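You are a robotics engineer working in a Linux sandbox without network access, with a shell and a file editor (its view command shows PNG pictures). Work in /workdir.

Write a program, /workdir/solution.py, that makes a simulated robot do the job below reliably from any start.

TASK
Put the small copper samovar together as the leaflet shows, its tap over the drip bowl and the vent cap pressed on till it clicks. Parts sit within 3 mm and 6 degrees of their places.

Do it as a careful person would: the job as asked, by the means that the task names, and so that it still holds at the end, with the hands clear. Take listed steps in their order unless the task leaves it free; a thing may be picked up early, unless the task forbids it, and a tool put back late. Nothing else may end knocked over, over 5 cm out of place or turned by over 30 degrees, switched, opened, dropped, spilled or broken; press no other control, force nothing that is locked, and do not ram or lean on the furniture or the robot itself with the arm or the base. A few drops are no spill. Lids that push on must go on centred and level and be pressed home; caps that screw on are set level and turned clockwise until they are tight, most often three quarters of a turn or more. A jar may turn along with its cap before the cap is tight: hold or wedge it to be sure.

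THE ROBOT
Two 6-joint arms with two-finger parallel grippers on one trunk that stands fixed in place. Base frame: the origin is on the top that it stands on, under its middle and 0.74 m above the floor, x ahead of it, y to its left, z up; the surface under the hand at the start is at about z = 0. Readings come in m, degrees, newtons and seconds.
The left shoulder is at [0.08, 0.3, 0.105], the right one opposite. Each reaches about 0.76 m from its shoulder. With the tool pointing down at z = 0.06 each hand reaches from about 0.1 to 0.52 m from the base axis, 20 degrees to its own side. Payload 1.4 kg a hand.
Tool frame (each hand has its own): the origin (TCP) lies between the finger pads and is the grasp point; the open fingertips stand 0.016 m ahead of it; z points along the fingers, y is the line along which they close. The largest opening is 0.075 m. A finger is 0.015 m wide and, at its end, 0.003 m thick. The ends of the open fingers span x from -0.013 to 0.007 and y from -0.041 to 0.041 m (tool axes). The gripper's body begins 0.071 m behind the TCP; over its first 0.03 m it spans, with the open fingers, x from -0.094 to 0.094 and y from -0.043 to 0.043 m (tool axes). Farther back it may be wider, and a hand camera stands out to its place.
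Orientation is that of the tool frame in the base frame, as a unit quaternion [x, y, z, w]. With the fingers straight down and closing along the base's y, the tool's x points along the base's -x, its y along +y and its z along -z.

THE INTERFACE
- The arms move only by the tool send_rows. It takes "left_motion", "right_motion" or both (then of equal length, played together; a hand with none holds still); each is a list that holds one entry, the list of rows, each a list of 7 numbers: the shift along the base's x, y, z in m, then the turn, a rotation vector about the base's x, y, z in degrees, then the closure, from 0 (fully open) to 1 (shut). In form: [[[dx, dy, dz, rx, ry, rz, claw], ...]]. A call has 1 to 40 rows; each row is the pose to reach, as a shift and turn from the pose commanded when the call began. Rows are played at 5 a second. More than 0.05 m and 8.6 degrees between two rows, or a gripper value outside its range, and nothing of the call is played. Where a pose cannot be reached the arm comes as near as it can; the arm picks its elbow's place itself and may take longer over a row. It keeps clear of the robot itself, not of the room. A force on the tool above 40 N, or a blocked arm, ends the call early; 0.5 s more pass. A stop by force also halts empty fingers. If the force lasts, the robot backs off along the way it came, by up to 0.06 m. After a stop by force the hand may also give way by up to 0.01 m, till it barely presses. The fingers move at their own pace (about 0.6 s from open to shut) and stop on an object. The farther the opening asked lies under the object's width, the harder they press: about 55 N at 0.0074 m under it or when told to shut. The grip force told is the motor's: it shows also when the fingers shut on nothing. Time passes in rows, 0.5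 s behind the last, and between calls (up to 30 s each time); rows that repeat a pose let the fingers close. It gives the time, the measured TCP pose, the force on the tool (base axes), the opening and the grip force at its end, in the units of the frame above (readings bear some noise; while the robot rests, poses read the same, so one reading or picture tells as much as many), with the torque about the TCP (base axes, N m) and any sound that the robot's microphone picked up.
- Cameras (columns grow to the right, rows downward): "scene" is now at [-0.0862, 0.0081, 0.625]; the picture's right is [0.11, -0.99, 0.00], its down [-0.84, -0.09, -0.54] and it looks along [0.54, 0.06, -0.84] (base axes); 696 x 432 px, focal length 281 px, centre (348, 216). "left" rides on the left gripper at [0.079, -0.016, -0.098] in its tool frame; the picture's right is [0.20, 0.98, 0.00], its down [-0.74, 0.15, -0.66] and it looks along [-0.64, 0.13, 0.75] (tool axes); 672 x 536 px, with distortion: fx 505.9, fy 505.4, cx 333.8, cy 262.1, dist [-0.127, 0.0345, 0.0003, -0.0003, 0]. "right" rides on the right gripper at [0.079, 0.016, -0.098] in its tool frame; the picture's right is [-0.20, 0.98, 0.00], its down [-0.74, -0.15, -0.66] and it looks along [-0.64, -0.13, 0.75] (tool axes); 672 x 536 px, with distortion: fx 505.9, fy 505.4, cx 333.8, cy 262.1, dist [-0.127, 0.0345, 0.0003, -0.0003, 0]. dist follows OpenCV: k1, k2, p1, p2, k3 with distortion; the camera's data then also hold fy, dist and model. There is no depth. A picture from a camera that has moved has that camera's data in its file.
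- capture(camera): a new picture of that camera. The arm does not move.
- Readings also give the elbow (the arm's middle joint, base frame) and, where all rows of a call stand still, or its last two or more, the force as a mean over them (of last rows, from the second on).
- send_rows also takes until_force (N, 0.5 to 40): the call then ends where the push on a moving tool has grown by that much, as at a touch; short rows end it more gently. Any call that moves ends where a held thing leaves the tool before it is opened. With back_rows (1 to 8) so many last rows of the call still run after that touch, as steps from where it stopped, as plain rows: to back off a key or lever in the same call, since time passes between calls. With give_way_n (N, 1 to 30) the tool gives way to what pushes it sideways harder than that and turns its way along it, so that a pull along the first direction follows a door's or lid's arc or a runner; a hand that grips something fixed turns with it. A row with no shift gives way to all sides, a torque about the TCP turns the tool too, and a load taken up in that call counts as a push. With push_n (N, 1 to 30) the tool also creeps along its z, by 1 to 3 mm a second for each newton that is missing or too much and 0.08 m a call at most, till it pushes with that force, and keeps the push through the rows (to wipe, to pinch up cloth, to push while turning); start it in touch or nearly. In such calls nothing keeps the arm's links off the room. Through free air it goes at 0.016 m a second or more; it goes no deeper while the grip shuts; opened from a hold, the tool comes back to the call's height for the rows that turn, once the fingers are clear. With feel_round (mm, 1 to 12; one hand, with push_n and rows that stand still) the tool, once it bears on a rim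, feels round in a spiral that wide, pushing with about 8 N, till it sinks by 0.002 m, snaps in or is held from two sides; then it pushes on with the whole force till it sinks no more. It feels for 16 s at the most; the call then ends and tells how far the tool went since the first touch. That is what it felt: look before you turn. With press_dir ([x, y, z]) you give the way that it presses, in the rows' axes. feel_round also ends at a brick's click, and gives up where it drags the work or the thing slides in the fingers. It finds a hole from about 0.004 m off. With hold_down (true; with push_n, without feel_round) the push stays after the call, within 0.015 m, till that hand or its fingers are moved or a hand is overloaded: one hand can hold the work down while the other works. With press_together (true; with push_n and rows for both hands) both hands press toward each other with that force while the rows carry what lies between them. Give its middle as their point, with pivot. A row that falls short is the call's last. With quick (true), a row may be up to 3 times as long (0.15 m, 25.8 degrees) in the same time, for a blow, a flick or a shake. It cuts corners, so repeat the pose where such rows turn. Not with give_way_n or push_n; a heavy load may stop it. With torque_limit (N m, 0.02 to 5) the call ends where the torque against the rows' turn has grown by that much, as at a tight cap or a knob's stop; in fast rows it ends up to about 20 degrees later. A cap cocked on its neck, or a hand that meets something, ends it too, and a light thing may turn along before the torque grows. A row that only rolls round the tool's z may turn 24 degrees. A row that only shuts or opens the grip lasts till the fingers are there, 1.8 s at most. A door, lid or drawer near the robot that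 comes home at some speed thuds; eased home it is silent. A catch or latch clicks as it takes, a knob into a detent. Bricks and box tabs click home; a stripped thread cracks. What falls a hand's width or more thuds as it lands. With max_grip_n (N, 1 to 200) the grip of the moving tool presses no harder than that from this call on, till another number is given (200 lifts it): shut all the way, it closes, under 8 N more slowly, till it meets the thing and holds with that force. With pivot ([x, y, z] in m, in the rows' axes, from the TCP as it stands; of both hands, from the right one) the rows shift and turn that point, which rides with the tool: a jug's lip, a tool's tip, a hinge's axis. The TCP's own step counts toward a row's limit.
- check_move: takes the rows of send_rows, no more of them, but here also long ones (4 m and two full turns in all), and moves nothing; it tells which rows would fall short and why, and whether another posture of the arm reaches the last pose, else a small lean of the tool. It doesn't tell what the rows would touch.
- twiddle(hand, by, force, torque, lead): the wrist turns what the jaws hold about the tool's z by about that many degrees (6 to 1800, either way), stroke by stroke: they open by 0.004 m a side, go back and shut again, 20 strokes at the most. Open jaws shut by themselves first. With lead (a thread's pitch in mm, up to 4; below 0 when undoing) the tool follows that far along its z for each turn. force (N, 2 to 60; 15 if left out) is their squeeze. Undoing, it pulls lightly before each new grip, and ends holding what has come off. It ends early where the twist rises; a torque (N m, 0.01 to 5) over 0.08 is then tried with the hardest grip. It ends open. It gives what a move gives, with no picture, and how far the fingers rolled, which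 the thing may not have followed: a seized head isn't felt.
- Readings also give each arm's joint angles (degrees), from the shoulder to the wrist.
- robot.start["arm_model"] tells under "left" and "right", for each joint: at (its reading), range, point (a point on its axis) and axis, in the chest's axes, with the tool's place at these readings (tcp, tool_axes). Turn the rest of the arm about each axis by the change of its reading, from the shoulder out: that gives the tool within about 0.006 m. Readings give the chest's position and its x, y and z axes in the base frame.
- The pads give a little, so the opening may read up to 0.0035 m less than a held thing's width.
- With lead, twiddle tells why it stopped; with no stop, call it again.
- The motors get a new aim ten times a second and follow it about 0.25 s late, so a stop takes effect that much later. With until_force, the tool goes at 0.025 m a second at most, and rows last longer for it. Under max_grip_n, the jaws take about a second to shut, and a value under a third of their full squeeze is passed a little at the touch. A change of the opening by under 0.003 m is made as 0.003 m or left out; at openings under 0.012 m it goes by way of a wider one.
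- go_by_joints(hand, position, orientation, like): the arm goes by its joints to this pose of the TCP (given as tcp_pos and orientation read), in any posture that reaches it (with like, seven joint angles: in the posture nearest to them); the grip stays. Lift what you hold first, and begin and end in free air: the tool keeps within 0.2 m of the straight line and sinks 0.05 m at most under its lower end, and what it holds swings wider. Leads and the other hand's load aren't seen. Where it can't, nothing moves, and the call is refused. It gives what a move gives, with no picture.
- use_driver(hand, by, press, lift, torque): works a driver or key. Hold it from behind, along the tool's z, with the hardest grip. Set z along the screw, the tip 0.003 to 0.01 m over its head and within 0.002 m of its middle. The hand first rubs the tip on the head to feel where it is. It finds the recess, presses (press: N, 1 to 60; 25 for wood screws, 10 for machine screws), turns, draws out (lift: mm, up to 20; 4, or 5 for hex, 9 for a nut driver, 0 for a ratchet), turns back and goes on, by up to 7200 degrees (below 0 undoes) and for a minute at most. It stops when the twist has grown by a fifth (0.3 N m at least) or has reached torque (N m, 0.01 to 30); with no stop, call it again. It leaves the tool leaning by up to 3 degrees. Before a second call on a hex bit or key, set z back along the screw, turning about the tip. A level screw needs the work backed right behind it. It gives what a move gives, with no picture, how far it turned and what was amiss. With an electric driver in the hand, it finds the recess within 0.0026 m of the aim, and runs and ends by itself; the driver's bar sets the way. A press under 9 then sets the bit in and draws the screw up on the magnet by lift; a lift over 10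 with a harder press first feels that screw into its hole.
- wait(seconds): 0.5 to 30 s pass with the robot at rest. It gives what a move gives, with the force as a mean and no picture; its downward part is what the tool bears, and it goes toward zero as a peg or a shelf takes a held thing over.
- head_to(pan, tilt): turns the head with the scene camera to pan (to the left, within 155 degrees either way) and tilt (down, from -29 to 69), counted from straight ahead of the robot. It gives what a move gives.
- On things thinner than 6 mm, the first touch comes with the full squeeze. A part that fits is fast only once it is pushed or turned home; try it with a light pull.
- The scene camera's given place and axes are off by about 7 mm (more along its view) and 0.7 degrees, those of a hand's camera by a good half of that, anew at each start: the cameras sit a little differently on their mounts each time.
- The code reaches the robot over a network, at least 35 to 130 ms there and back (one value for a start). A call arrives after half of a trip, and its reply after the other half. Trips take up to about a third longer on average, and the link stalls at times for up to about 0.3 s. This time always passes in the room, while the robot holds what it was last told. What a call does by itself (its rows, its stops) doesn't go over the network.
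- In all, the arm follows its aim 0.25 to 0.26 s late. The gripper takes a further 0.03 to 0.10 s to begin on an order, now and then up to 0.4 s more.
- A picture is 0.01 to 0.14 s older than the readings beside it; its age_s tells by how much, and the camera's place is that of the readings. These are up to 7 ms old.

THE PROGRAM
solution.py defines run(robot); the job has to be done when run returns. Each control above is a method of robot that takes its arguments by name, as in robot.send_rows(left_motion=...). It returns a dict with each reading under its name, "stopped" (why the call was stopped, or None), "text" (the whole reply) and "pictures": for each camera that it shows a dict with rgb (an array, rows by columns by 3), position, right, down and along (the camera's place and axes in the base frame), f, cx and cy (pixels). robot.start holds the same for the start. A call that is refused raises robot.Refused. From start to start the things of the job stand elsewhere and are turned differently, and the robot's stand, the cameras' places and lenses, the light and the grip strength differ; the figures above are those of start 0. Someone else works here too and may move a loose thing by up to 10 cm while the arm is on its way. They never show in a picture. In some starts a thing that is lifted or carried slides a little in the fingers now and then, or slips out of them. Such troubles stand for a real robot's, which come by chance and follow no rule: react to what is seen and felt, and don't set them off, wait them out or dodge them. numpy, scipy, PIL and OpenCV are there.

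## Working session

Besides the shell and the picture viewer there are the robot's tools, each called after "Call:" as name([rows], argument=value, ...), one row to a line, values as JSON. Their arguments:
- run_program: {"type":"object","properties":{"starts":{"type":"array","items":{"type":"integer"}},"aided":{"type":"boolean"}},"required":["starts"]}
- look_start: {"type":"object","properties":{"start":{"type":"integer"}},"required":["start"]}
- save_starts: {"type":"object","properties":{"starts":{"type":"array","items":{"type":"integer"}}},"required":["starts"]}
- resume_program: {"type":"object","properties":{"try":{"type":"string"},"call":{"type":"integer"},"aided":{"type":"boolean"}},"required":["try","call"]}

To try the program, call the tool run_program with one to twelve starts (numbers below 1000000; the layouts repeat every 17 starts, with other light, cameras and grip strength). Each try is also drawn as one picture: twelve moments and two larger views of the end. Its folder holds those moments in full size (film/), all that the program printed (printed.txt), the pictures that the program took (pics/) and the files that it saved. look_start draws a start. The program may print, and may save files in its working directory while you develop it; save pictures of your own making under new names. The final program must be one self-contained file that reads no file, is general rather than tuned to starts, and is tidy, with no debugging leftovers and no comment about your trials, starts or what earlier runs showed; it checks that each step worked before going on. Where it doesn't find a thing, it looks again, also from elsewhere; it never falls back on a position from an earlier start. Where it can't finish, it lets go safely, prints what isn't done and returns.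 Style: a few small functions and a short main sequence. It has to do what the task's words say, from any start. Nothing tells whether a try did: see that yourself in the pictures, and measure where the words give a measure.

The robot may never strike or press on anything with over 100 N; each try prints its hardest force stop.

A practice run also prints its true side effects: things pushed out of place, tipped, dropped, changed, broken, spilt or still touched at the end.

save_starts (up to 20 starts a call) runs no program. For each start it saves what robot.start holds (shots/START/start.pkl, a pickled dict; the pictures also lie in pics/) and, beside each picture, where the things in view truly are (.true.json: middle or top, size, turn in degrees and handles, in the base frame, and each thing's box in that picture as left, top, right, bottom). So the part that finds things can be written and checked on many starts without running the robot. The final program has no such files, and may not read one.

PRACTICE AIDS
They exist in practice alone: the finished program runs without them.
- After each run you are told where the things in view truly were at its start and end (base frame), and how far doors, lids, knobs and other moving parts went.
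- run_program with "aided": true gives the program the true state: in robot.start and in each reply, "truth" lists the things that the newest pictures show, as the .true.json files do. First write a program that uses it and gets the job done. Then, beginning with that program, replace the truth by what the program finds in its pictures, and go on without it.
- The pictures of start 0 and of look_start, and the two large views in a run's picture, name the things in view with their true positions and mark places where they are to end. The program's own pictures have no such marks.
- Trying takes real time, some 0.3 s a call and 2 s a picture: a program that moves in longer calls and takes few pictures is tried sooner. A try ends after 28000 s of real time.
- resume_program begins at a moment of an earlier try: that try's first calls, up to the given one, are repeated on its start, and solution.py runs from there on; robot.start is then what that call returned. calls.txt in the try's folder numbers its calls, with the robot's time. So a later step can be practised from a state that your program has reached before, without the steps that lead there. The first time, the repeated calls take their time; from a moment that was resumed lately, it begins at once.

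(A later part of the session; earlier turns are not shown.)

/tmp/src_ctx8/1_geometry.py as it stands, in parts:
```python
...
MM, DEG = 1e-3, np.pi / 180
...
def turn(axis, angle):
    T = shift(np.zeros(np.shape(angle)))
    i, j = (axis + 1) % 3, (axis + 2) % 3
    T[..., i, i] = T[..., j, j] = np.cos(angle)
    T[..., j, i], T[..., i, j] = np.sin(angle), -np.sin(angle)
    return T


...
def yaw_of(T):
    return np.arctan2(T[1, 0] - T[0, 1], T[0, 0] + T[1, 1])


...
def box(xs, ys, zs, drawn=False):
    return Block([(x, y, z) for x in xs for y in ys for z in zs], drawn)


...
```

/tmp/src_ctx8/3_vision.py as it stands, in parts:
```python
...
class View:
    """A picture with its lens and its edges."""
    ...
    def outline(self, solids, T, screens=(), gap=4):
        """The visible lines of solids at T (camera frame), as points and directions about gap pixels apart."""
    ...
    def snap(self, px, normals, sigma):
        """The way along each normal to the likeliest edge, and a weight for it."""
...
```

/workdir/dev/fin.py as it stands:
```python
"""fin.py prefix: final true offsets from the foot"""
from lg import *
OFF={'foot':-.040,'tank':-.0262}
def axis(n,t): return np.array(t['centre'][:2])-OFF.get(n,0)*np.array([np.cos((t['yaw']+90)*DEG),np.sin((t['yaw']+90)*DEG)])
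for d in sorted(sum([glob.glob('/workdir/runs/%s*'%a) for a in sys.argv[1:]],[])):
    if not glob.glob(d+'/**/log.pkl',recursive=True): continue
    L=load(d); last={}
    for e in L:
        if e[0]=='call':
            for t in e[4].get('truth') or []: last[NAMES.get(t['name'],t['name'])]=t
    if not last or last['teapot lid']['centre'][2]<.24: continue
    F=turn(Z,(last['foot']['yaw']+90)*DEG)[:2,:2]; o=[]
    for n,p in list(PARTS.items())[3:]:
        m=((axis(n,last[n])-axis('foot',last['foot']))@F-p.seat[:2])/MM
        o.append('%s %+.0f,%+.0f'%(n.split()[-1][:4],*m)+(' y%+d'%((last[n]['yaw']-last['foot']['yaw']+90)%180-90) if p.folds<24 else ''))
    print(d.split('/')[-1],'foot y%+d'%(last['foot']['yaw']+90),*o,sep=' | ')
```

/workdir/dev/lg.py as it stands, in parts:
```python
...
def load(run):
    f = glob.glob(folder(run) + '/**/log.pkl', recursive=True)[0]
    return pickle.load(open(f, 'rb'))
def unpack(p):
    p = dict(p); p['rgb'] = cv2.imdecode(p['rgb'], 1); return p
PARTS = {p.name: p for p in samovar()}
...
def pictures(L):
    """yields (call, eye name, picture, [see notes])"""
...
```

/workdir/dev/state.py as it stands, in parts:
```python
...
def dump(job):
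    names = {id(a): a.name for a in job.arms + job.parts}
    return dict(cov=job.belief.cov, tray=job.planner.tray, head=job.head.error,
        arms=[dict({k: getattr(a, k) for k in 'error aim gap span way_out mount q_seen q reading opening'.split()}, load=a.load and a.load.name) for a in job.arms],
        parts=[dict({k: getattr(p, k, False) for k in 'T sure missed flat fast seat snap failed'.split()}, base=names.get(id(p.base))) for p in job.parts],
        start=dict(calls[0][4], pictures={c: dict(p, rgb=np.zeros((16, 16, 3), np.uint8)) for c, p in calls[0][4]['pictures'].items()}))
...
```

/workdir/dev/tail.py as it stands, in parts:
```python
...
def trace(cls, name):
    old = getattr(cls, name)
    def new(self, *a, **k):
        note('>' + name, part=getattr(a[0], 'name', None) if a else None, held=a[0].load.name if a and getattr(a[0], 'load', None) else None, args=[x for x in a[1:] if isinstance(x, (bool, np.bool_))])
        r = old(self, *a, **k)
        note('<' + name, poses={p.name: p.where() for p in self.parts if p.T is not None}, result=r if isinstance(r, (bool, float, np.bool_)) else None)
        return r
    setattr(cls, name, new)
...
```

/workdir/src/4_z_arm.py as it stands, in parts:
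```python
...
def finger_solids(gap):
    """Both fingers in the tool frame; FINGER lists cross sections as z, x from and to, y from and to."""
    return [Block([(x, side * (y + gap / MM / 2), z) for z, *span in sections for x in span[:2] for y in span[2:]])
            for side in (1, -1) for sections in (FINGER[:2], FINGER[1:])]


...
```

Call:
run_program(starts=[1020,1021,1022,1023,1024,1025], aided=true)

```text
start 1020: the program ran to its end; ended at 829 s after 430 calls; force stops 0; side effects: none; picture: runs/040_start1020/film.png
truly, at the start (base frame, m): iron grate middle [0.125, 0.156, 0.012], turned -170.0 degrees; brass drip bowl middle [0.17, 0.35, 0.013], turned -144.0 degrees; copper samovar tank middle [0.471, 0.3, 0.07], turned 165.0 degrees; brass tap key middle [0.551, -0.093, 0.022], turned -71.0 degrees; copper samovar lid middle [0.46, -0.03, 0.02], turned -90.0 degrees; brass crown middle [0.508, -0.168, 0.024], turned -12.0 degrees; small white teapot middle [0.449, -0.284, 0.028], turned 157.0 degrees; steel tea infuser middle [0.314, 0.384, 0.026], turned -93.0 degrees; small teapot lid middle [0.149, 0.01, 0.013], turned -65.0 degrees; brass vent cap middle [0.185, 0.246, 0.009], turned -155.0 degrees; samovar foot middle [0.36, 0.11, 0.028], turned -90.0 degrees; green tray middle [0.38, 0.11, 0.01], turned -90.0 degrees; samovar leaflet middle [0.705, 0.136, 0.193], turned -90.0 degrees
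truly, at the end (base frame, m): brass drip bowl middle [0.292, 0.11, 0.024], turned 156.0 degrees; copper samovar tank middle [0.373, 0.111, 0.104], turned -92.0 degrees; brass tap key middle [0.316, 0.113, 0.094], turned -91.0 degrees; copper samovar lid middle [0.4, 0.109, 0.138], turned -92.0 degrees; brass crown middle [0.399, 0.111, 0.166], turned 2.0 degrees; small white teapot middle [0.399, 0.11, 0.204], turned -91.0 degrees; steel tea infuser middle [0.399, 0.11, 0.222], turned -154.0 degrees; small teapot lid middle [0.399, 0.111, 0.248], turned -21.0 degrees
101 Trying again: the drip bowl does not sit on its place.
184 Trying again: the tap key does not sit on its place.
430 The samovar is put together.
430 calls 430 cpu 268 clock 828.9

start 1021: the program ran to its end; ended at 772 s after 410 calls; force stops 0; side effects: none; picture: runs/040_start1021/film.png
truly, at the start (base frame, m): iron grate middle [0.264, 0.155, 0.018], turned 70.0 degrees; brass drip bowl middle [0.251, 0.243, 0.019], turned 138.0 degrees; copper samovar tank middle [0.432, 0.193, 0.07], turned 81.0 degrees; brass tap key middle [0.141, 0.135, 0.022], turned 115.0 degrees; copper samovar lid middle [0.46, -0.13, 0.02], turned -90.0 degrees; brass crown middle [0.506, -0.248, 0.024], turned 109.0 degrees; small white teapot middle [0.375, -0.27, 0.034], turned -90.0 degrees; steel tea infuser middle [0.149, 0.054, 0.02], turned 139.0 degrees; small teapot lid middle [0.198, -0.107, 0.016], turned -43.0 degrees; brass vent cap middle [0.365, -0.139, 0.015], turned -121.0 degrees; samovar foot middle [0.36, 0.01, 0.028], turned -90.0 degrees; green tray middle [0.38, 0.01, 0.01], turned -90.0 degrees; samovar leaflet middle [0.702, 0.021, 0.193], turned -89.0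 degrees
truly, at the end (base frame, m): brass drip bowl middle [0.291, 0.01, 0.024], turned 78.0 degrees; copper samovar tank middle [0.373, 0.01, 0.104], turned -90.0 degrees; brass tap key middle [0.316, 0.01, 0.094], turned 91.0 degrees; copper samovar lid middle [0.401, 0.009, 0.138], turned -90.0 degrees; brass crown middle [0.4, 0.009, 0.166], turned 152.0 degrees; small white teapot middle [0.401, 0.009, 0.204], turned -90.0 degrees; steel tea infuser middle [0.4, 0.01, 0.222], turned 109.0 degrees; small teapot lid middle [0.4, 0.01, 0.248], turned 2.0 degrees
410 The samovar is put together.
410 calls 410 cpu 235 clock 771.7

start 1022: the program ran to its end; ended at 737 s after 375 calls; force stops 0; side effects: none; picture: runs/040_start1022/film.png
truly, at the start (base frame, m): iron grate middle [0.141, 0.206, 0.012], turned -90.0 degrees; brass drip bowl middle [0.219, 0.082, 0.019], turned 6.0 degrees; copper samovar tank middle [0.407, 0.228, 0.07], turned -106.0 degrees; brass tap key middle [0.183, -0.154, 0.028], turned 112.0 degrees; copper samovar lid middle [0.42, -0.248, 0.02], turned 0.0 degrees; brass crown middle [0.38, -0.428, 0.018], turned 153.0 degrees; small white teapot middle [0.261, -0.297, 0.034], turned 2.0 degrees; steel tea infuser middle [0.062, 0.11, 0.02], turned -31.0 degrees; small teapot lid middle [0.058, -0.15, 0.013], turned 34.0 degrees; brass vent cap middle [0.263, -0.193, 0.015], turned -155.0 degrees; samovar foot middle [0.31, -0.04, 0.028], turned -90.0 degrees; green tray middle [0.33, -0.04, 0.01], turned -90.0 degrees; samovar leaflet middle [0.651, -0.053, 0.193], turned -89.0 degrees
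truly, at the end (base frame, m): brass drip bowl middle [0.241, -0.04, 0.024], turned -8.0 degrees; copper samovar tank middle [0.323, -0.04, 0.104], turned -89.0 degrees; brass tap key middle [0.265, -0.041, 0.094], turned 90.0 degrees; copper samovar lid middle [0.35, -0.04, 0.138], turned -89.0 degrees; brass crown middle [0.349, -0.04, 0.166], turned -146.0 degrees; small white teapot middle [0.349, -0.041, 0.204], turned -90.0 degrees; steel tea infuser middle [0.35, -0.04, 0.222], turned -106.0 degrees; small teapot lid middle [0.351, -0.04, 0.248], turned 107.0 degrees; brass vent cap middle [0.393, -0.039, 0.143], turned -126.0 degrees
375 The samovar is put together.
375 calls 375 cpu 208 clock 737.4

start 1023: the program ran to its end; ended at 822 s after 431 calls; force stops 0; side effects: none; picture: runs/040_start1023/film.png
truly, at the start (base frame, m): iron grate middle [0.439, -0.043, 0.018], turned 56.0 degrees; brass drip bowl middle [0.12, -0.068, 0.013], turned -91.0 degrees; copper samovar tank middle [0.442, 0.091, 0.07], turned -92.0 degrees; copper samovar lid middle [0.46, -0.33, 0.02], turned -90.0 degrees; brass crown middle [0.481, -0.454, 0.024], turned -54.0 degrees; small white teapot middle [0.335, -0.567, 0.028], turned 54.0 degrees; steel tea infuser middle [0.308, -0.056, 0.026], turned -41.0 degrees; small teapot lid middle [0.112, -0.452, 0.013], turned 101.0 degrees; brass vent cap middle [0.144, -0.121, 0.009], turned 89.0 degrees; samovar foot middle [0.36, -0.19, 0.028], turned -90.0 degrees; green tray middle [0.38, -0.19, 0.01], turned -90.0 degrees; samovar leaflet middle [0.7, -0.185, 0.193], turned -89.0 degrees; brass weight of 500 g middle [0.25, 0.6, 0.039], turned 90.0 degrees; brass weight of 200 g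 middle [0.25, 0.658, 0.031], turned 90.0 degrees
truly, at the end (base frame, m): brass drip bowl middle [0.291, -0.19, 0.024], turned -121.0 degrees; copper samovar tank middle [0.375, -0.19, 0.104], turned -90.0 degrees; brass tap key middle [0.317, -0.189, 0.094], turned 91.0 degrees; copper samovar lid middle [0.4, -0.19, 0.138], turned -90.0 degrees; brass crown middle [0.401, -0.191, 0.166], turned -24.0 degrees; small white teapot middle [0.401, -0.191, 0.204], turned -90.0 degrees; steel tea infuser middle [0.4, -0.192, 0.222], turned -69.0 degrees; small teapot lid middle [0.4, -0.193, 0.248], turned 115.0 degrees; brass vent cap middle [0.443, -0.19, 0.143], turned 58.0 degrees; brass weight of 500 g middle [0.25, 0.6, 0.039], turned 90.0 degrees
229 Trying again: the lid met something on the way in.
431 The samovar is put together.
431 calls 431 cpu 202 clock 822.0

start 1024: the program ran to its end; ended at 3487 s after 1357 calls; force stops 0; side effects: none; picture: runs/040_start1024/film.png
truly, at the start (base frame, m): iron grate middle [0.317, 0.134, 0.018], turned 70.0 degrees; brass drip bowl middle [0.146, 0.153, 0.013], turned 130.0 degrees; copper samovar tank middle [0.401, 0.285, 0.07], turned -92.0 degrees; brass tap key middle [0.57, -0.192, 0.022], turned 177.0 degrees; copper samovar lid middle [0.46, -0.13, 0.02], turned -90.0 degrees; brass crown middle [0.433, -0.257, 0.024], turned -16.0 degrees; small white teapot middle [0.272, -0.222, 0.034], turned -1.0 degrees; steel tea infuser middle [0.458, 0.139, 0.026], turned 107.0 degrees; small teapot lid middle [0.374, -0.341, 0.013], turned 94.0 degrees; brass vent cap middle [0.178, -0.166, 0.009], turned -125.0 degrees; samovar foot middle [0.36, 0.01, 0.028], turned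 -90.0 degrees; green tray middle [0.38, 0.01, 0.01], turned -90.0 degrees; samovar leaflet middle [0.706, -0.003, 0.193], turned -91.0 degrees
truly, at the end (base frame, m): brass drip bowl middle [0.291, 0.01, 0.024], turned 98.0 degrees; copper samovar tank middle [0.426, 0.01, 0.104], turned 90.0 degrees; brass tap key middle [0.336, 0.015, 0.027], turned -86.0 degrees; copper samovar lid middle [0.46, -0.13, 0.02], turned -90.0 degrees; brass crown middle [0.433, -0.257, 0.024], turned -16.0 degrees; small white teapot middle [0.272, -0.222, 0.034], turned -1.0 degrees; steel tea infuser middle [0.458, 0.139, 0.026], turned 107.0 degrees; small teapot lid middle [0.374, -0.341, 0.013], turned 94.0 degrees; brass vent cap middle [0.178, -0.166, 0.009], turned -125.0 degrees
79 Trying again: stopped in row 5 (left hand): the held thing left the tool; the commanded pose is now the measur
206 Trying again: the tap key does not sit on its place.
397 Trying again: the tap key is nowhere to be seen.
521 Trying again: the tap key is nowhere to be seen.
614 Trying again: the tap key is nowhere to be seen.
719 Trying again: the tap key is nowhere to be seen.
812 Trying again: the tap key is nowhere to be seen.
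903 Trying again: the tap key is nowhere to be seen.
964 Trying again: the tap key is nowhere to be seen.
1073 Trying again: the tap key is nowhere to be seen.
1169 Trying again: the tap key is nowhere to be seen.
1263 Trying again: the tap key is nowhere to be seen.
1355 Trying again: the tap key is nowhere to be seen.
1355 Stopped: the tap key could not be put in its place.
1357 Not in place: tap key, lid, vent cap, crown, teapot, infuser, teapot lid.
1357 calls 1357 cpu 748 clock 3486.7

start 1025: the program ran to its end; ended at 881 s after 435 calls; force stops 0; side effects: none; picture: runs/040_start1025/film.png
truly, at the start (base frame, m): iron grate middle [0.178, -0.183, 0.012], turned -57.0 degrees; brass drip bowl middle [0.269, 0.297, 0.019], turned -141.0 degrees; copper samovar tank middle [0.454, 0.239, 0.07], turned -100.0 degrees; brass tap key middle [0.437, -0.383, 0.022], turned 150.0 degrees; copper samovar lid middle [0.46, -0.13, 0.02], turned -90.0 degrees; brass crown middle [0.534, -0.343, 0.018], turned -93.0 degrees; small white teapot middle [0.353, -0.271, 0.034], turned 88.0 degrees; steel tea infuser middle [0.137, 0.13, 0.02], turned 68.0 degrees; small teapot lid middle [0.27, -0.177, 0.019], turned -60.0 degrees; brass vent cap middle [0.335, -0.082, 0.015], turned -156.0 degrees; samovar foot middle [0.36, 0.01, 0.028], turned -90.0 degrees; green tray middle [0.38, 0.01, 0.01], turned -90.0 degrees; samovar leaflet middle [0.702, -0.017, 0.193], turned -88.0 degrees
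truly, at the end (base frame, m): brass drip bowl middle [0.292, 0.011, 0.024], turned 159.0 degrees; copper samovar tank middle [0.373, 0.01, 0.104], turned -90.0 degrees; brass tap key middle [0.316, 0.01, 0.094], turned -89.0 degrees; copper samovar lid middle [0.4, 0.009, 0.138], turned -91.0 degrees; brass crown middle [0.4, 0.01, 0.166], turned -48.0 degrees; small white teapot middle [0.4, 0.009, 0.204], turned -90.0 degrees; steel tea infuser middle [0.4, 0.01, 0.222], turned 23.0 degrees; small teapot lid middle [0.4, 0.009, 0.248], turned -45.0 degrees; brass vent cap middle [0.444, 0.009, 0.143], turned -112.0 degrees
295 Trying again: stopped in row 5 (right hand): the held thing left the tool; the commanded pose is now the measu
435 The samovar is put together.
435 calls 435 cpu 242 clock 881.0
```

```bash
cd /workdir/dev && export OMP_NUM_THREADS=1 && python3 rep.py 040 && python3 fin.py 040 && python3 pr.py 040 && cat lg.py | head -60
```

```text
040_start1020 L0 calls 430 regrips {'drip bowl': 2, 'tap key': 2, 'vent cap': 2} 306:snap(vent cap) | OFF tap key[-1 3 0] y-1 t0
     101:drip bowl does not sit on its place. 184:tap key does not sit on its place. 430:The samovar is put together.
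040_start1021 L1 calls 410 regrips {'tank': 2} 260:snap(vent cap) 
     267:[crown moved 68 during crown] 410:The samovar is put together.
040_start1022 L2 calls 375 regrips {'teapot': 2} 232:snap(vent cap) 
     375:The samovar is put together.
040_start1023 L3 calls 431 regrips {'teapot': 2} 287:snap(vent cap) | OFF teapot lid[0 -3 0] y0 t0
     229:lid met something on the way in. 431:The samovar is put together.
040_start1024 L4 calls 1357 regrips {'grate': 2} | OFF tank[52 0 0] y0 t0 tap key[19 5 -67] y4 t53 lid[60 -140 -118] y0 t0 vent cap[-265 -176 -133] y0 t0 crown[33 -267 -142] y0 t0 teapot[-128 -232 -170] y89 t0 infuser[58 129 -196] y0 t0 teapot lid[-26 -351 -235] y0 t0
     79:STOP stopped in row 5 (left hand): the held t 79:Trying again: stopped in row 5 (left hand): the held thing l 206:tap key does not sit on its place. 397:tap key is nowhere to be seen. 521:tap key is nowhere to be seen. 614:tap key is nowhere to be seen. 719:tap key is nowhere to be seen. 812:tap key is nowhere to be seen. 903:tap key is nowhere to be seen. 964:tap key is nowhere to be seen. 1073:tap key is nowhere to be seen. 1169:tap key is nowhere to be seen. 1263:tap key is nowhere to be seen. 1355:tap key is nowhere to be seen.
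040_start1025 L5 calls 435 regrips {'teapot': 3} 257:snap(vent cap) 
     295:STOP stopped in row 5 (right hand): the held  295:Trying again: stopped in row 5 (right hand): the held thing  435:The samovar is put together.
040_start1020 | foot y+0 | tank -1,+0 y-2 | key +0,+3 y-1 | lid +0,-1 y-2 | cap +0,-2 | crow -1,+1 | teap -1,+0 y-1 | infu -1,+0 | lid -1,+1
040_start1021 | foot y+0 | tank -1,+0 y+0 | key +0,+0 y+1 | lid +1,-1 y+0 | cap +1,-1 | crow +0,-1 | teap +1,-1 y+0 | infu +0,+0 | lid +0,+0
040_start1022 | foot y+0 | tank -1,+0 y+1 | key -1,-1 y+0 | lid +0,+0 y+1 | cap +0,+1 | crow -1,+0 | teap -1,-1 y+0 | infu +0,+0 | lid +1,+0
040_start1023 | foot y+0 | tank +1,+0 y+0 | key +1,+1 y+1 | lid +0,+0 y+0 | cap +0,+0 | crow +1,-1 | teap +1,-1 y+0 | infu +0,-2 | lid +0,-3
040_start1025 | foot y+0 | tank -1,+0 y+0 | key +0,+0 y+1 | lid +0,-1 y-1 | cap +1,-1 | crow +0,+0 | teap +0,-1 y+0 | infu +0,+0 | lid +0,-1
040_start1020 308 pitch 25 head -6 -2.9/4 -3.1/4 -3.1/5 -3.1/3 -2.9/4 -2.4/6 -1.7/8 -0.9/10 -0.4/11 0.0/7 1.0/14 SNAP 2.3/12
040_start1021 262 pitch 29 head -15 -2.6/6 -4.0/-6 -2.6/6 -2.4/6 -2.6/5 -2.2/7 -1.8/9 -1.0/-1 -0.7/4 0.1/12 1.2/7 2.6/8 SNAP 3.7/16
040_start1022 234 pitch 25 head 9 -4.5/4 -4.1/3 -3.1/5 -3.2/3 -3.2/4 -2.7/6 -2.4/7 -1.9/5 -1.0/11 0.1/11 SNAP 1.1/8
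040_start1023 289 pitch 24 head 5 -1.3/8 -0.8/2 -0.3/5 0.4/12 SNAP 1.5/10
040_start1025 259 pitch 29 head 14 -3.2/6 -4.6/-4 -3.3/6 -3.3/5 -3.4/5 -2.9/7 -2.6/6 -1.7/9 -0.9/11 -0.1/12 1.1/12 SNAP 2.6/10
"""log tools: load(run) ; python3 dev/lg.py run [see|play|all] [from] [to]"""
import sys, glob, pickle, os
sys.path.insert(0, '/workdir')
import numpy as np, cv2
src = ''.join(open(f).read() for f in sorted(glob.glob('/workdir/src/[0-9]*.py')))
exec(src)
exec(open('/workdir/dev/tail.py').read().split('class Spy')[0])
def fmt(v, n=1): return '[' + ' '.join('%.*f' % (n, x) for x in np.ravel(v)) + ']'
def folder(run):
    return run if os.path.isdir(run) else sorted(glob.glob('/workdir/runs/*%s*' % run))[-1]
def load(run):
    f = glob.glob(folder(run) + '/**/log.pkl', recursive=True)[0]
    return pickle.load(open(f, 'rb'))
def unpack(p):
    p = dict(p); p['rgb'] = cv2.imdecode(p['rgb'], 1); return p
PARTS = {p.name: p for p in samovar()}
def centre(name, T): return apply(T, PARTS[name].middle + [{'foot': -.040, 'tank': -.0265}.get(name, 0), 0, 0])[0]
def pictures(L):
    """yields (call, eye name, picture, [see notes])"""
    out = []; last = {}
    for e in L:
        if e[0] == 'call':
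            for c, p in e[4]['pictures'].items():
                if e[2] == 'capture' or e[2] == 'start':
                    last[c] = (e[1], c, p, []); out.append(last[c])
        elif e[2] == 'see': last[e[3]['eye']][3].append(e[3])
    return out
def overlay(p, notes, scale=2, crop=None, guess=False):
    pic = unpack(p); v = View(pic)
    im = cv2.resize(pic['rgb'][..., ::-1].copy(), None, fx=scale, fy=scale, interpolation=cv2.INTER_CUBIC)
    box = None
    for n in notes:
        part = PARTS[n['part']]
        screens = [(PARTS[s].solids if s != 'hand' else finger_solids(n['opening']), T) for s, T in n['screens']]
        for T, col in ([(n['guess'], (255, 0, 0))] if guess or not n['ok'] else []) + [(n['fit'][2], (0, 255, 0) if n['ok'] else (0, 0, 255))]:
            pts, ways = v.outline(part.solids, T, screens, 3)
            if len(pts):
                px = v.project(apply(T, pts))
                for u in (px + .5) * scale - .5: cv2.circle(im, (int(u[0] * 16), int(u[1] * 16)), 10, col, -1, cv2.LINE_AA, 4)
                if crop == n['part']: box = px.min(0), px.max(0)
    if box is not None:
        c, r = (box[0] + box[1]) / 2 * scale, ((box[1] - box[0]).max() / 2 + 25) * scale
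        im = cv2.resize(cv2.getRectSubPix(im, (int(2 * r), int(2 * r)), tuple(map(float, c))), (480, 480), interpolation=cv2.INTER_AREA)
    return im
if __name__ == '__main__':
    L = load(sys.argv[1]); what = sys.argv[2] if len(sys.argv) > 2 else 'all'
    a, b = (int(sys.argv[3]) if len(sys.argv) > 3 else 0), (int(sys.argv[4]) if len(sys.argv) > 4 else 10 ** 6)
    for e in L:
        if not a <= e[1] <= b: continue
        if e[0] == 'call':
            if e[4].get('stopped'): print(e[1], 'STOPPED', e[4]['stopped'])
            snd = [l for l in (e[4].get('text') or '').split('\n') if 'sound' in l.lower() or 'heard' in l.lower()]
            if snd: print(e[1], 'SOUND', snd)
            continue
        tag, n = e[2], e[3]
        if tag == 'see' and what in ('all', 'see'):
            inn = twist(inv(n['guess']) @ n['fit'][2]); sd = np.sqrt(np.diag(n['S']))
            t = n['truth']; d = ''
            if t: d = 'e-t ' + fmt((centre(n['part'], n['where']) - t['centre']) / MM) + ' tilt %.0f/%d' % (tilt_of(n['where']) / DEG, t['tilt']) + (' yaw %.0f/%.0f' % (yaw_of(n['where']) / DEG, (t['yaw'] + 270) % 360 - 180) if PARTS[n['part']].folds < 24 else '')
            print(e[1], ' see', n['eye'][0], n['part'], 'HELD' if n['held'] else '', 'ok' if n['ok'] else 'FAIL', '/'.join('%.2f' % s[0] for s in n['scores']), 'inn', fmt(inn[:3] / MM), fmt(inn[3:] / DEG, 0), n['moved'], d)
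```

View /workdir/runs/040_start1024/film.png

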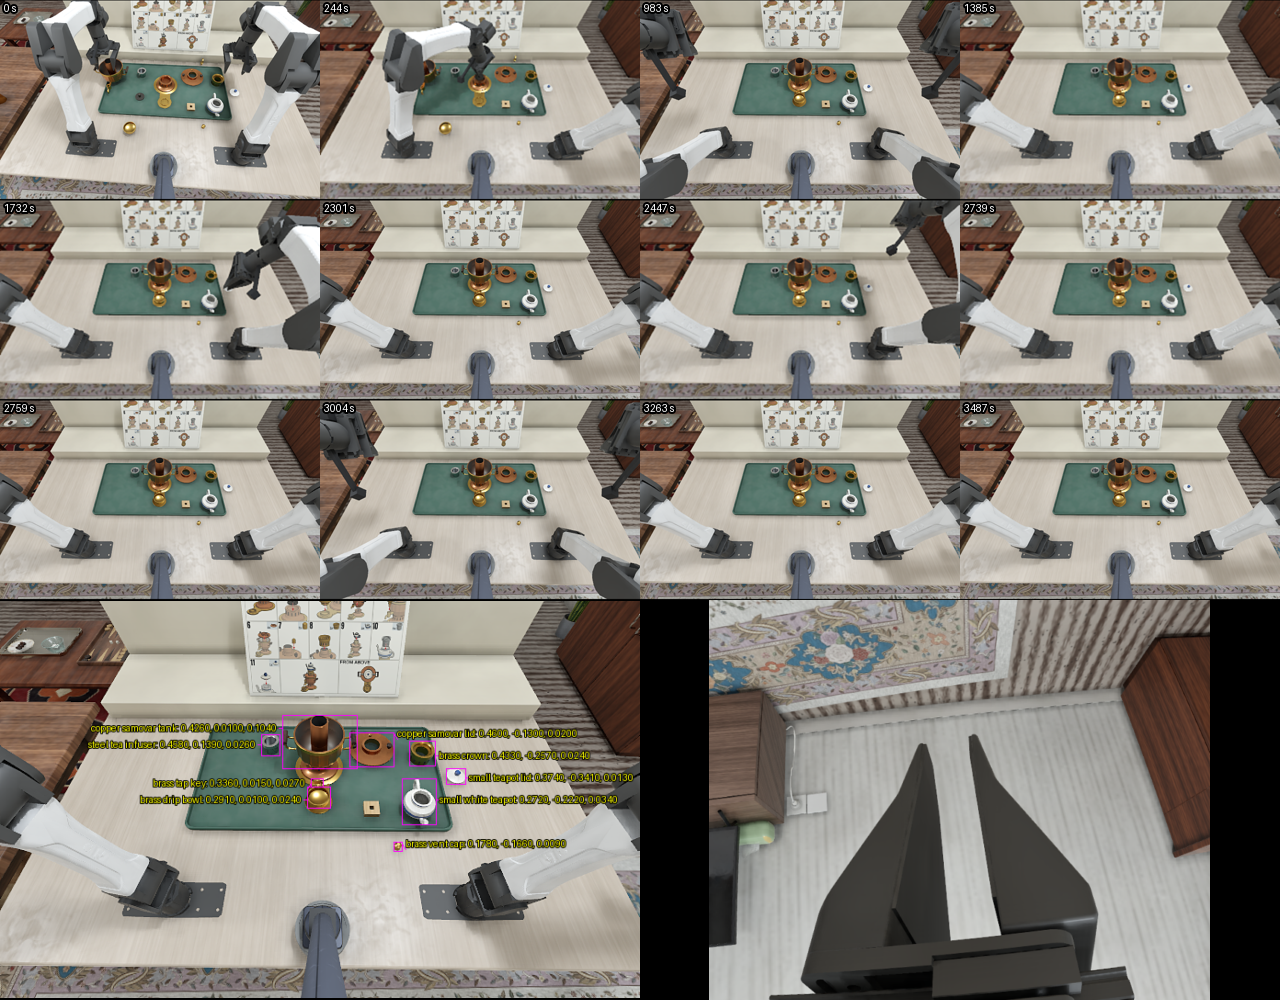

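```bash
cd /workdir/dev && export OMP_NUM_THREADS=1 && python3 lg.py 040_start1024 all 0 210 | grep -E "tank|facing|print|>|Trying" | cut -c1-190 | head -90
```

```text
7 >search None
8 facing {'margin': 44.4, 'yaw': 0}
8 facing {'margin': 5.6, 'yaw': -4}
8 facing {'margin': 12.4, 'yaw': 88}
8 facing {'margin': 1.0, 'yaw': -4}
8 facing {'margin': 43.4, 'yaw': 0}
8 facing {'margin': 31.2, 'yaw': 0}
11 facing {'margin': 44.7, 'yaw': 0}
13 facing {'margin': 124.0, 'yaw': 0}
13 facing {'margin': 2.2, 'yaw': 4}
16 facing {'margin': 60.9, 'yaw': 0}
19 facing {'margin': 141.0, 'yaw': 0}
21 facing {'margin': 81.9, 'yaw': 0}
26 facing {'margin': 24.9, 'yaw': 0}
26 facing {'margin': 6.0, 'yaw': 4}
28 facing {'margin': 34.0, 'yaw': 0}
30 facing {'margin': 50.2, 'yaw': 0}
32 facing {'margin': 95.9, 'yaw': 0}
34 facing {'margin': 81.0, 'yaw': 0}
34 >search None
37 facing {'margin': 34.2, 'yaw': 0}
37 facing {'margin': 11.6, 'yaw': 0}
37 facing {'margin': 10.3, 'yaw': 88}
37 >find drip bowl
37 >inspect drip bowl
40 >find tank
40 >inspect tank
42 facing {'margin': 8.2, 'yaw': 180}
42  see l tank  ok 0.60 inn [-1.3 0.5 2.1] [0 0 0] MAKEOUT e-t [53.3 -0.1 -0.3] tilt 1/0 yaw -180/-2
42 facing {'margin': 72.7, 'yaw': 0}
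42  see l tank  ok 0.60/0.60 inn [0.3 0.1 0.1] [0 -0 -2]  e-t [53.0 -0.9 -0.2] tilt 1/0 yaw 178/-2
42 >find tap key
42 >inspect tap key
46 >find vent cap
46 >inspect vent cap
48 >find teapot
48 >inspect teapot
50 facing {'margin': -5.9, 'yaw': 0}
53 facing {'margin': 2.6, 'yaw': 0}
57 facing {'margin': -0.1, 'yaw': 4}
60 facing {'margin': 1.5, 'yaw': 4}
60 >search None
63 facing {'margin': 30.6, 'yaw': 0}
63  see s tank  ok 0.55 inn [0.1 -0.2 -0.1] [0 -0 0]  e-t [50.4 0.7 -0.3] tilt 0/0 yaw 178/-2
63 facing {'margin': 10.1, 'yaw': 88}
63 >inspect teapot
65 facing {'margin': 2.3, 'yaw': 0}
67 facing {'margin': 15.3, 'yaw': 0}
67 facing {'margin': 30.4, 'yaw': 0}
67 >search None
70 facing {'margin': 30.2, 'yaw': 0}
70  see s tank  ok 0.55 inn [-0.0 -0.1 -0.1] [-0 -0 0]  e-t [51.2 -0.1 -0.3] tilt 0/0 yaw 178/-2
70 >pick grate
78 >take left
79 print {'text': 'Trying again: stopped in row 5 (left hand): the held thing left the tool; the commanded pose is now the measured one.'}
79 >find grate
79 >search None
82 facing {'margin': 31.4, 'yaw': 0}
82  see s tank  ok 0.55 inn [-0.1 -0.1 -0.1] [-0 -0 0]  e-t [50.7 0.6 -0.3] tilt 0/0 yaw 178/-2
82 >inspect grate
84  see l tank  ok 0.58 inn [0.4 0.1 -0.2] [0 -0 0]  e-t [51.0 -0.0 -0.3] tilt 0/0 yaw 178/-2
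86  see l tank  ok 0.51 inn [0.8 -1.0 0.4] [-0 0 0]  e-t [50.7 0.0 -0.3] tilt 0/0 yaw 178/-2
86 >pick grate
93 >take left
95 >put grate
96 >line_up grate
97 facing {'margin': 0.0, 'yaw': -24}
99 facing {'margin': 0.0, 'yaw': -24}
110 >let_go left
112 >verify left
113 >pick drip bowl
118  see r tank  FAIL 0.36 inn [-1.4 1.3 1.2] [0 0 -0]  e-t [51.6 0.4 -0.2] tilt 0/0 yaw 178/-2
120  see r tank  FAIL 0.29 inn [-0.3 0.4 -0.2] [-0 -0 -0]  e-t [51.5 0.5 -0.2] tilt 0/0 yaw 178/-2
123 >take right
125  see r tank  ok 0.41 inn [-0.1 -0.3 1.6] [-0 0 0]  e-t [51.2 0.7 -0.2] tilt 0/0 yaw 178/-2
125 >put drip bowl
126 >line_up drip bowl
127 facing {'margin': 98.5, 'yaw': 0}
127  see r tank  FAIL 0.22 inn [-0.2 0.0 0.1] [-0 0 -0]  e-t [51.2 0.6 -0.2] tilt 0/0 yaw 178/-2
129 facing {'margin': 80.5, 'yaw': 0}
129  see r tank  FAIL 0.14 inn [0.0 0.0 -0.3] [0 -0 -0]  e-t [51.1 0.7 -0.2] tilt 0/0 yaw 178/-2
135 >let_go right
137 >verify right
138  see r tank  FAIL 0.26 inn [1.2 -0.6 0.1] [-0 -0 0]  e-t [51.2 0.7 -0.2] tilt 0/0 yaw 178/-2
138 >pick tank
143 facing {'margin': 1.2, 'yaw': 0}
143  see l tank  ok 0.57/0.57 inn [1.8 1.0 0.7] [-0 -0 -0]  e-t [51.7 -0.3 -0.1] tilt 0/0 yaw 178/-2
145 facing {'margin': 4.8, 'yaw': 0}
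145  see l tank  ok 0.59/0.59 inn [-0.3 -1.1 1.0] [0 0 0]  e-t [51.3 -0.0 -0.1] tilt 0/0 yaw 178/-2
148 >take left
```

```bash
cd /workdir/dev && export OMP_NUM_THREADS=1 && python3 lg.py 040_start1024 all 145 210 | grep -E "tank|facing|print|>|Trying|key" | cut -c1-190 | head -90; cat ov.py; python3 ov.py 040_start1024 /tmp/o.png 42,143,145,150,155,157,163,170
```

```text
145 facing {'margin': 4.8, 'yaw': 0}
145  see l tank  ok 0.59/0.59 inn [-0.3 -1.1 1.0] [0 0 0]  e-t [51.3 -0.0 -0.1] tilt 0/0 yaw 178/-2
148 >take left
150 facing {'margin': 7.4, 'yaw': 0}
150  see l tank HELD ok 0.55/0.55 inn [0.4 0.1 0.0] [0 -0 0]  e-t [51.0 0.4 0.7] tilt 1/2 yaw 179/-2
150 >put tank
152 >line_up tank
153 facing {'margin': 4.6, 'yaw': 0}
153  see l tank HELD ok 0.19/0.51 inn [-1.9 -5.2 -2.8] [-3 1 -0] MOVED e-t [-52.5 4.1 1.7] tilt 1/2 yaw -1/179
155 facing {'margin': 12.7, 'yaw': 0}
155  see l tank HELD ok 0.56/0.56 inn [0.0 -0.2 -0.1] [-0 -0 -0]  e-t [-54.6 1.4 1.6] tilt 1/2 yaw 0/-180
155 >inspect tank
157 facing {'margin': 0.0, 'yaw': -24}
157 facing {'margin': 11.2, 'yaw': 0}
157  see r tank HELD ok 0.45/0.48 inn [0.1 0.2 -1.2] [-0 0 0]  e-t [-54.3 2.9 0.6] tilt 1/2 yaw -0/-180
165 >let_go left
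167 >verify left
168 facing {'margin': -0.8, 'yaw': 0}
168  see l tank  ok 0.61/0.62 inn [0.0 0.5 -1.5] [0 0 0]  e-t [-53.4 2.8 -0.5] tilt 0/0 yaw 0/-180
168 >pick tap key
173  see r tap key  ok 0.50/0.50 inn [-0.9 -1.4 1.3] [-1 0 0]  e-t [-0.2 3.0 -0.2] tilt 0/0 yaw 88/-93
175  see r tap key  ok 0.52/0.54 inn [0.4 -0.2 0.8] [-0 0 0]  e-t [0.1 3.0 -0.2] tilt 0/0 yaw 88/-93
178 >take right
180  see r tap key HELD ok 0.40/0.41 inn [0.1 -1.3 -0.6] [-1 -0 0]  e-t [0.7 3.2 1.2] tilt 1/0 yaw 88/-92
180 >put tap key
182 >line_up tap key
183 facing {'margin': -39.8, 'yaw': 24}
183  see r tank  ok 0.51/0.52 inn [-0.1 -1.3 -0.2] [-0 0 -0]  e-t [-53.3 2.6 -0.6] tilt 0/0 yaw 0/-180
183  see r tap key HELD ok 0.59/0.60 inn [-0.0 -0.3 -0.1] [-0 0 -0]  e-t [-0.9 2.2 -1.2] tilt 1/1 yaw 179/-1
185 facing {'margin': -46.0, 'yaw': 16}
185  see r tank  ok 0.49/0.49 inn [-0.1 -0.2 -0.2] [-0 0 -0]  e-t [-53.4 2.6 -0.6] tilt 0/0 yaw 0/-180
185  see r tap key HELD ok 0.59/0.60 inn [-0.1 -0.4 -0.2] [-0 0 -1]  e-t [-0.7 2.6 -0.9] tilt 0/1 yaw 180/-1
191 >let_go right
193 >verify right
194  see r tank  ok 0.57 inn [0.0 -0.0 0.7] [-0 -0 0]  e-t [-53.4 2.5 -0.6] tilt 0/0 yaw 1/-180
194  see r tap key  FAIL 0.01/0.04 inn [-0.0 0.1 0.0] [-0 -0 0]  e-t [-20.9 -3.1 66.5] tilt 0/53 yaw -179/4
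194 >inspect tap key
196  see r tank  ok 0.61 inn [-1.3 0.8 -0.1] [-0 0 0]  e-t [-53.5 2.8 -0.6] tilt 0/0 yaw 1/-180
196  see r tap key  FAIL 0.01/0.01 inn [-0.1 0.2 -0.0] [-0 -0 0]  e-t [-21.1 -2.8 66.5] tilt 0/53 yaw -179/4
199  see r tank  ok 0.54 inn [-0.3 -0.5 0.3] [0 0 0]  e-t [-53.8 2.8 -0.5] tilt 0/0 yaw 1/-180
199  see r tap key  FAIL 0.05/0.18 inn [-0.9 -0.1 0.3] [0 -0 1]  e-t [-21.2 -2.9 66.6] tilt 0/53 yaw -179/4
204  see l tank  ok 0.53 inn [-0.1 -0.4 -0.3] [0 0 -0]  e-t [-53.7 2.6 -0.5] tilt 0/0 yaw 1/-180
204  see l tap key  FAIL 0.01/0.12 inn [-0.0 -0.0 0.0] [0 -0 -0]  e-t [-21.0 -3.2 66.6] tilt 0/53 yaw -179/4
206  see l tank  ok 0.54 inn [-0.2 -0.0 -0.1] [0 0 -0]  e-t [-53.5 2.4 -0.5] tilt 0/0 yaw 1/-180
206  see l tap key  FAIL 0.04/0.12 inn [0.3 -0.6 -0.1] [0 -0 0]  e-t [-21.0 -3.2 66.6] tilt 0/53 yaw -179/4
206 print {'text': 'Trying again: the tap key does not sit on its place.'}
206 >find tap key
206 >inspect tap key
208  see l tank  ok 0.54 inn [0.0 -0.1 -0.1] [0 0 -0]  e-t [-53.6 2.3 -0.5] tilt 0/0 yaw 1/-180
208  see l tap key  FAIL 0.17/0.18 inn [-5.6 -4.8 -4.6] [-1 -1 105] MAKEOUT e-t [-21.0 -3.2 66.6] tilt 0/53 yaw 0/4
"""ov.py run out calls(comma) [crop part] : overlays"""
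from lg import *
L = load(sys.argv[1]); calls = [int(c) for c in sys.argv[3].split(',')]; crop = sys.argv[4] if len(sys.argv) > 4 else None
ims = []
for c, eye, p, notes in pictures(L):
    if c in calls:
        im = overlay(p, notes, 4 if crop else (2 if len(calls) == 1 else 1), crop)
        if crop and im.shape[0] != 480: im = cv2.resize(im, (480, 480), interpolation=cv2.INTER_AREA)
        if eye != 'scene': im = im[::-1, ::-1].copy()
        cv2.putText(im, '%d %s' % (c, eye), (5, 20), 0, .6, (255, 255, 0), 2); ims.append(im)
cols = min(len(ims), 3 if crop else 2); h, w = max(i.shape[0] for i in ims), max(i.shape[1] for i in ims)
out = np.zeros((-(-len(ims) // cols) * h, cols * w, 3), np.uint8)
for k, im in enumerate(ims): out[k // cols * h:k // cols * h + im.shape[0], k % cols * w:k % cols * w + im.shape[1]] = im
cv2.imwrite(sys.argv[2], out)
```

View /tmp/o.png

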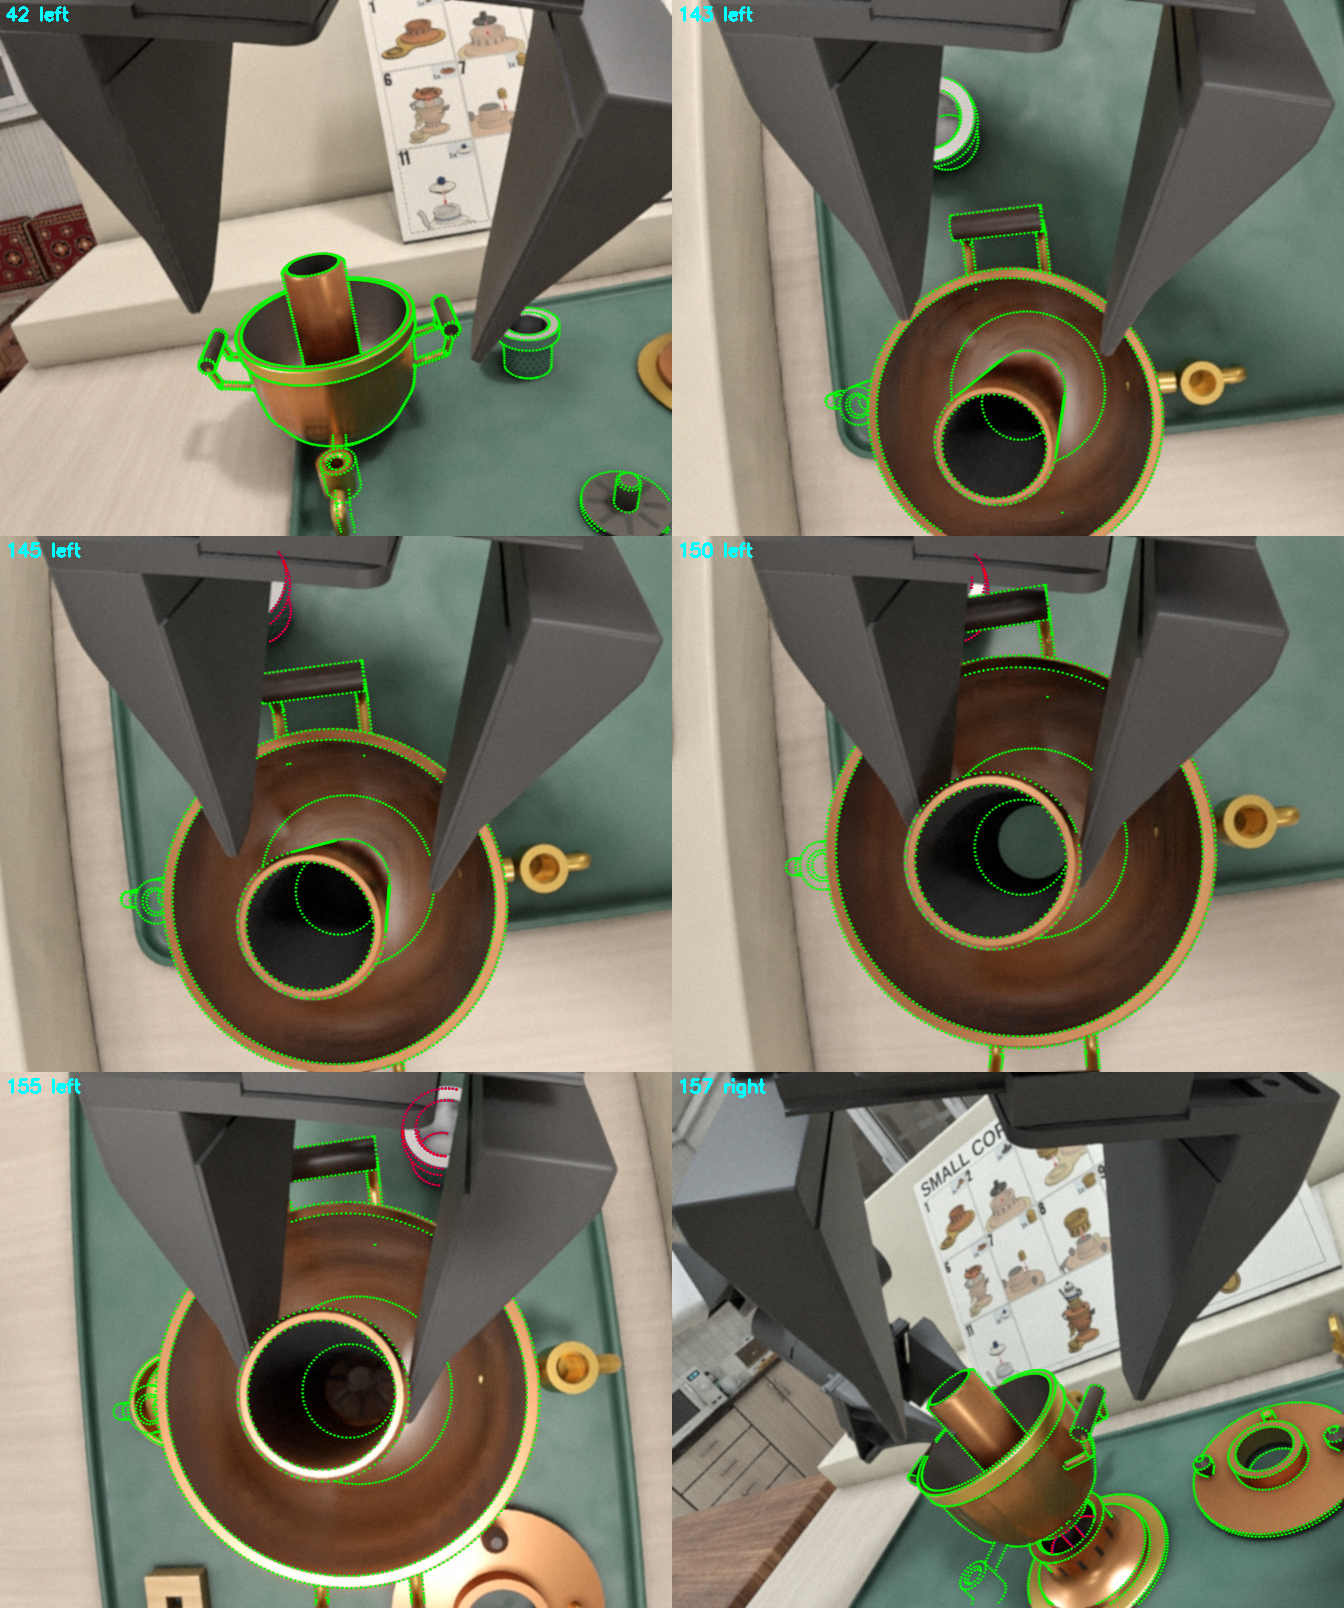

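```bash
cd /workdir/dev && export OMP_NUM_THREADS=1 && cp -r ../src /tmp/src_ctx9 && cat > flip.py <<'E'
from lg import *
out=[]
for d in sorted(sum([glob.glob('/workdir/runs/%s*'%a) for a in sys.argv[2:]],[])):
    if not glob.glob(d+'/**/log.pkl',recursive=True): continue
    L=[e for e in load(d) if e[1]<450]
    for c,eye,p,notes in pictures(L):
        notes=[n for n in notes if n['part'] in ('tank','lid','teapot') and n['ok'] and n['truth']]
        if not notes: continue
        v=View(unpack(p))
        for n in notes:
            part=PARTS[n['part']]
            screens=[(PARTS[s].solids if s!='hand' else finger_solids(n['opening'])+[box((-95, 28), (-90, 90), (-72, -90))],T) for s,T in n['screens']]
            T=inv(n['camera'])@n['where']
            err=(yaw_of(n['where'])/DEG-n['truth']['yaw']-90+180)%360-180
            if abs(err)>90: T=T@turn(Z,np.pi)
            S=[]
            for a in np.r_[-4:5:1,176:185:1]:
                o=T@turn(Z,a*DEG); pts,ways=v.outline(part.solids[1:],o,[*screens,(part.solids[:1],T)],3)
                S.append((v.snap(*v.trace(o,pts,ways),2)[1].sum(),len(pts)) if len(pts) else (0,0))
            out.append((d.split('/')[-1],c,eye,n['part'],n['held'],n['seated'],n['moved'],err,np.array(S)))
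pickle.dump(out,open(sys.argv[1],'wb'))
E
time (python3 flip.py /tmp/f1.pkl 040_start1020 040_start1021 040_start1022 027_start5 & python3 flip.py /tmp/f2.pkl 040_start1023 040_start1024 040_start1025 027_start6 029; wait); ls ../runs | tail -50 | tr '\n' ' '
```

```text
019_start31 019_start32 019_start33 020_start31 021_start33 021_start34 021_start35 021_start36 021_start38 021_start39 022_start12 023_start12 024_start50 025_start40 025_start41 025_start44 025_start46 025_start53 025_start67 026_start52 026_start54 026_start56 026_start61 026_start64 026_start66 027_start55 027_start59 027_start60 027_start62 027_start65 027_start71 028_start1003 028_start1004 029_start1003 030_start67 031_start67 032_start1003 033_start53 034_start56 035_start53 036_start56 037_start1003 038_start1003 039_start1003 040_start1020 040_start1021 040_start1022 040_start1023 040_start1024 040_start1025 
real	3m30.539s
user	5m32.832s
sys	0m4.592s
```

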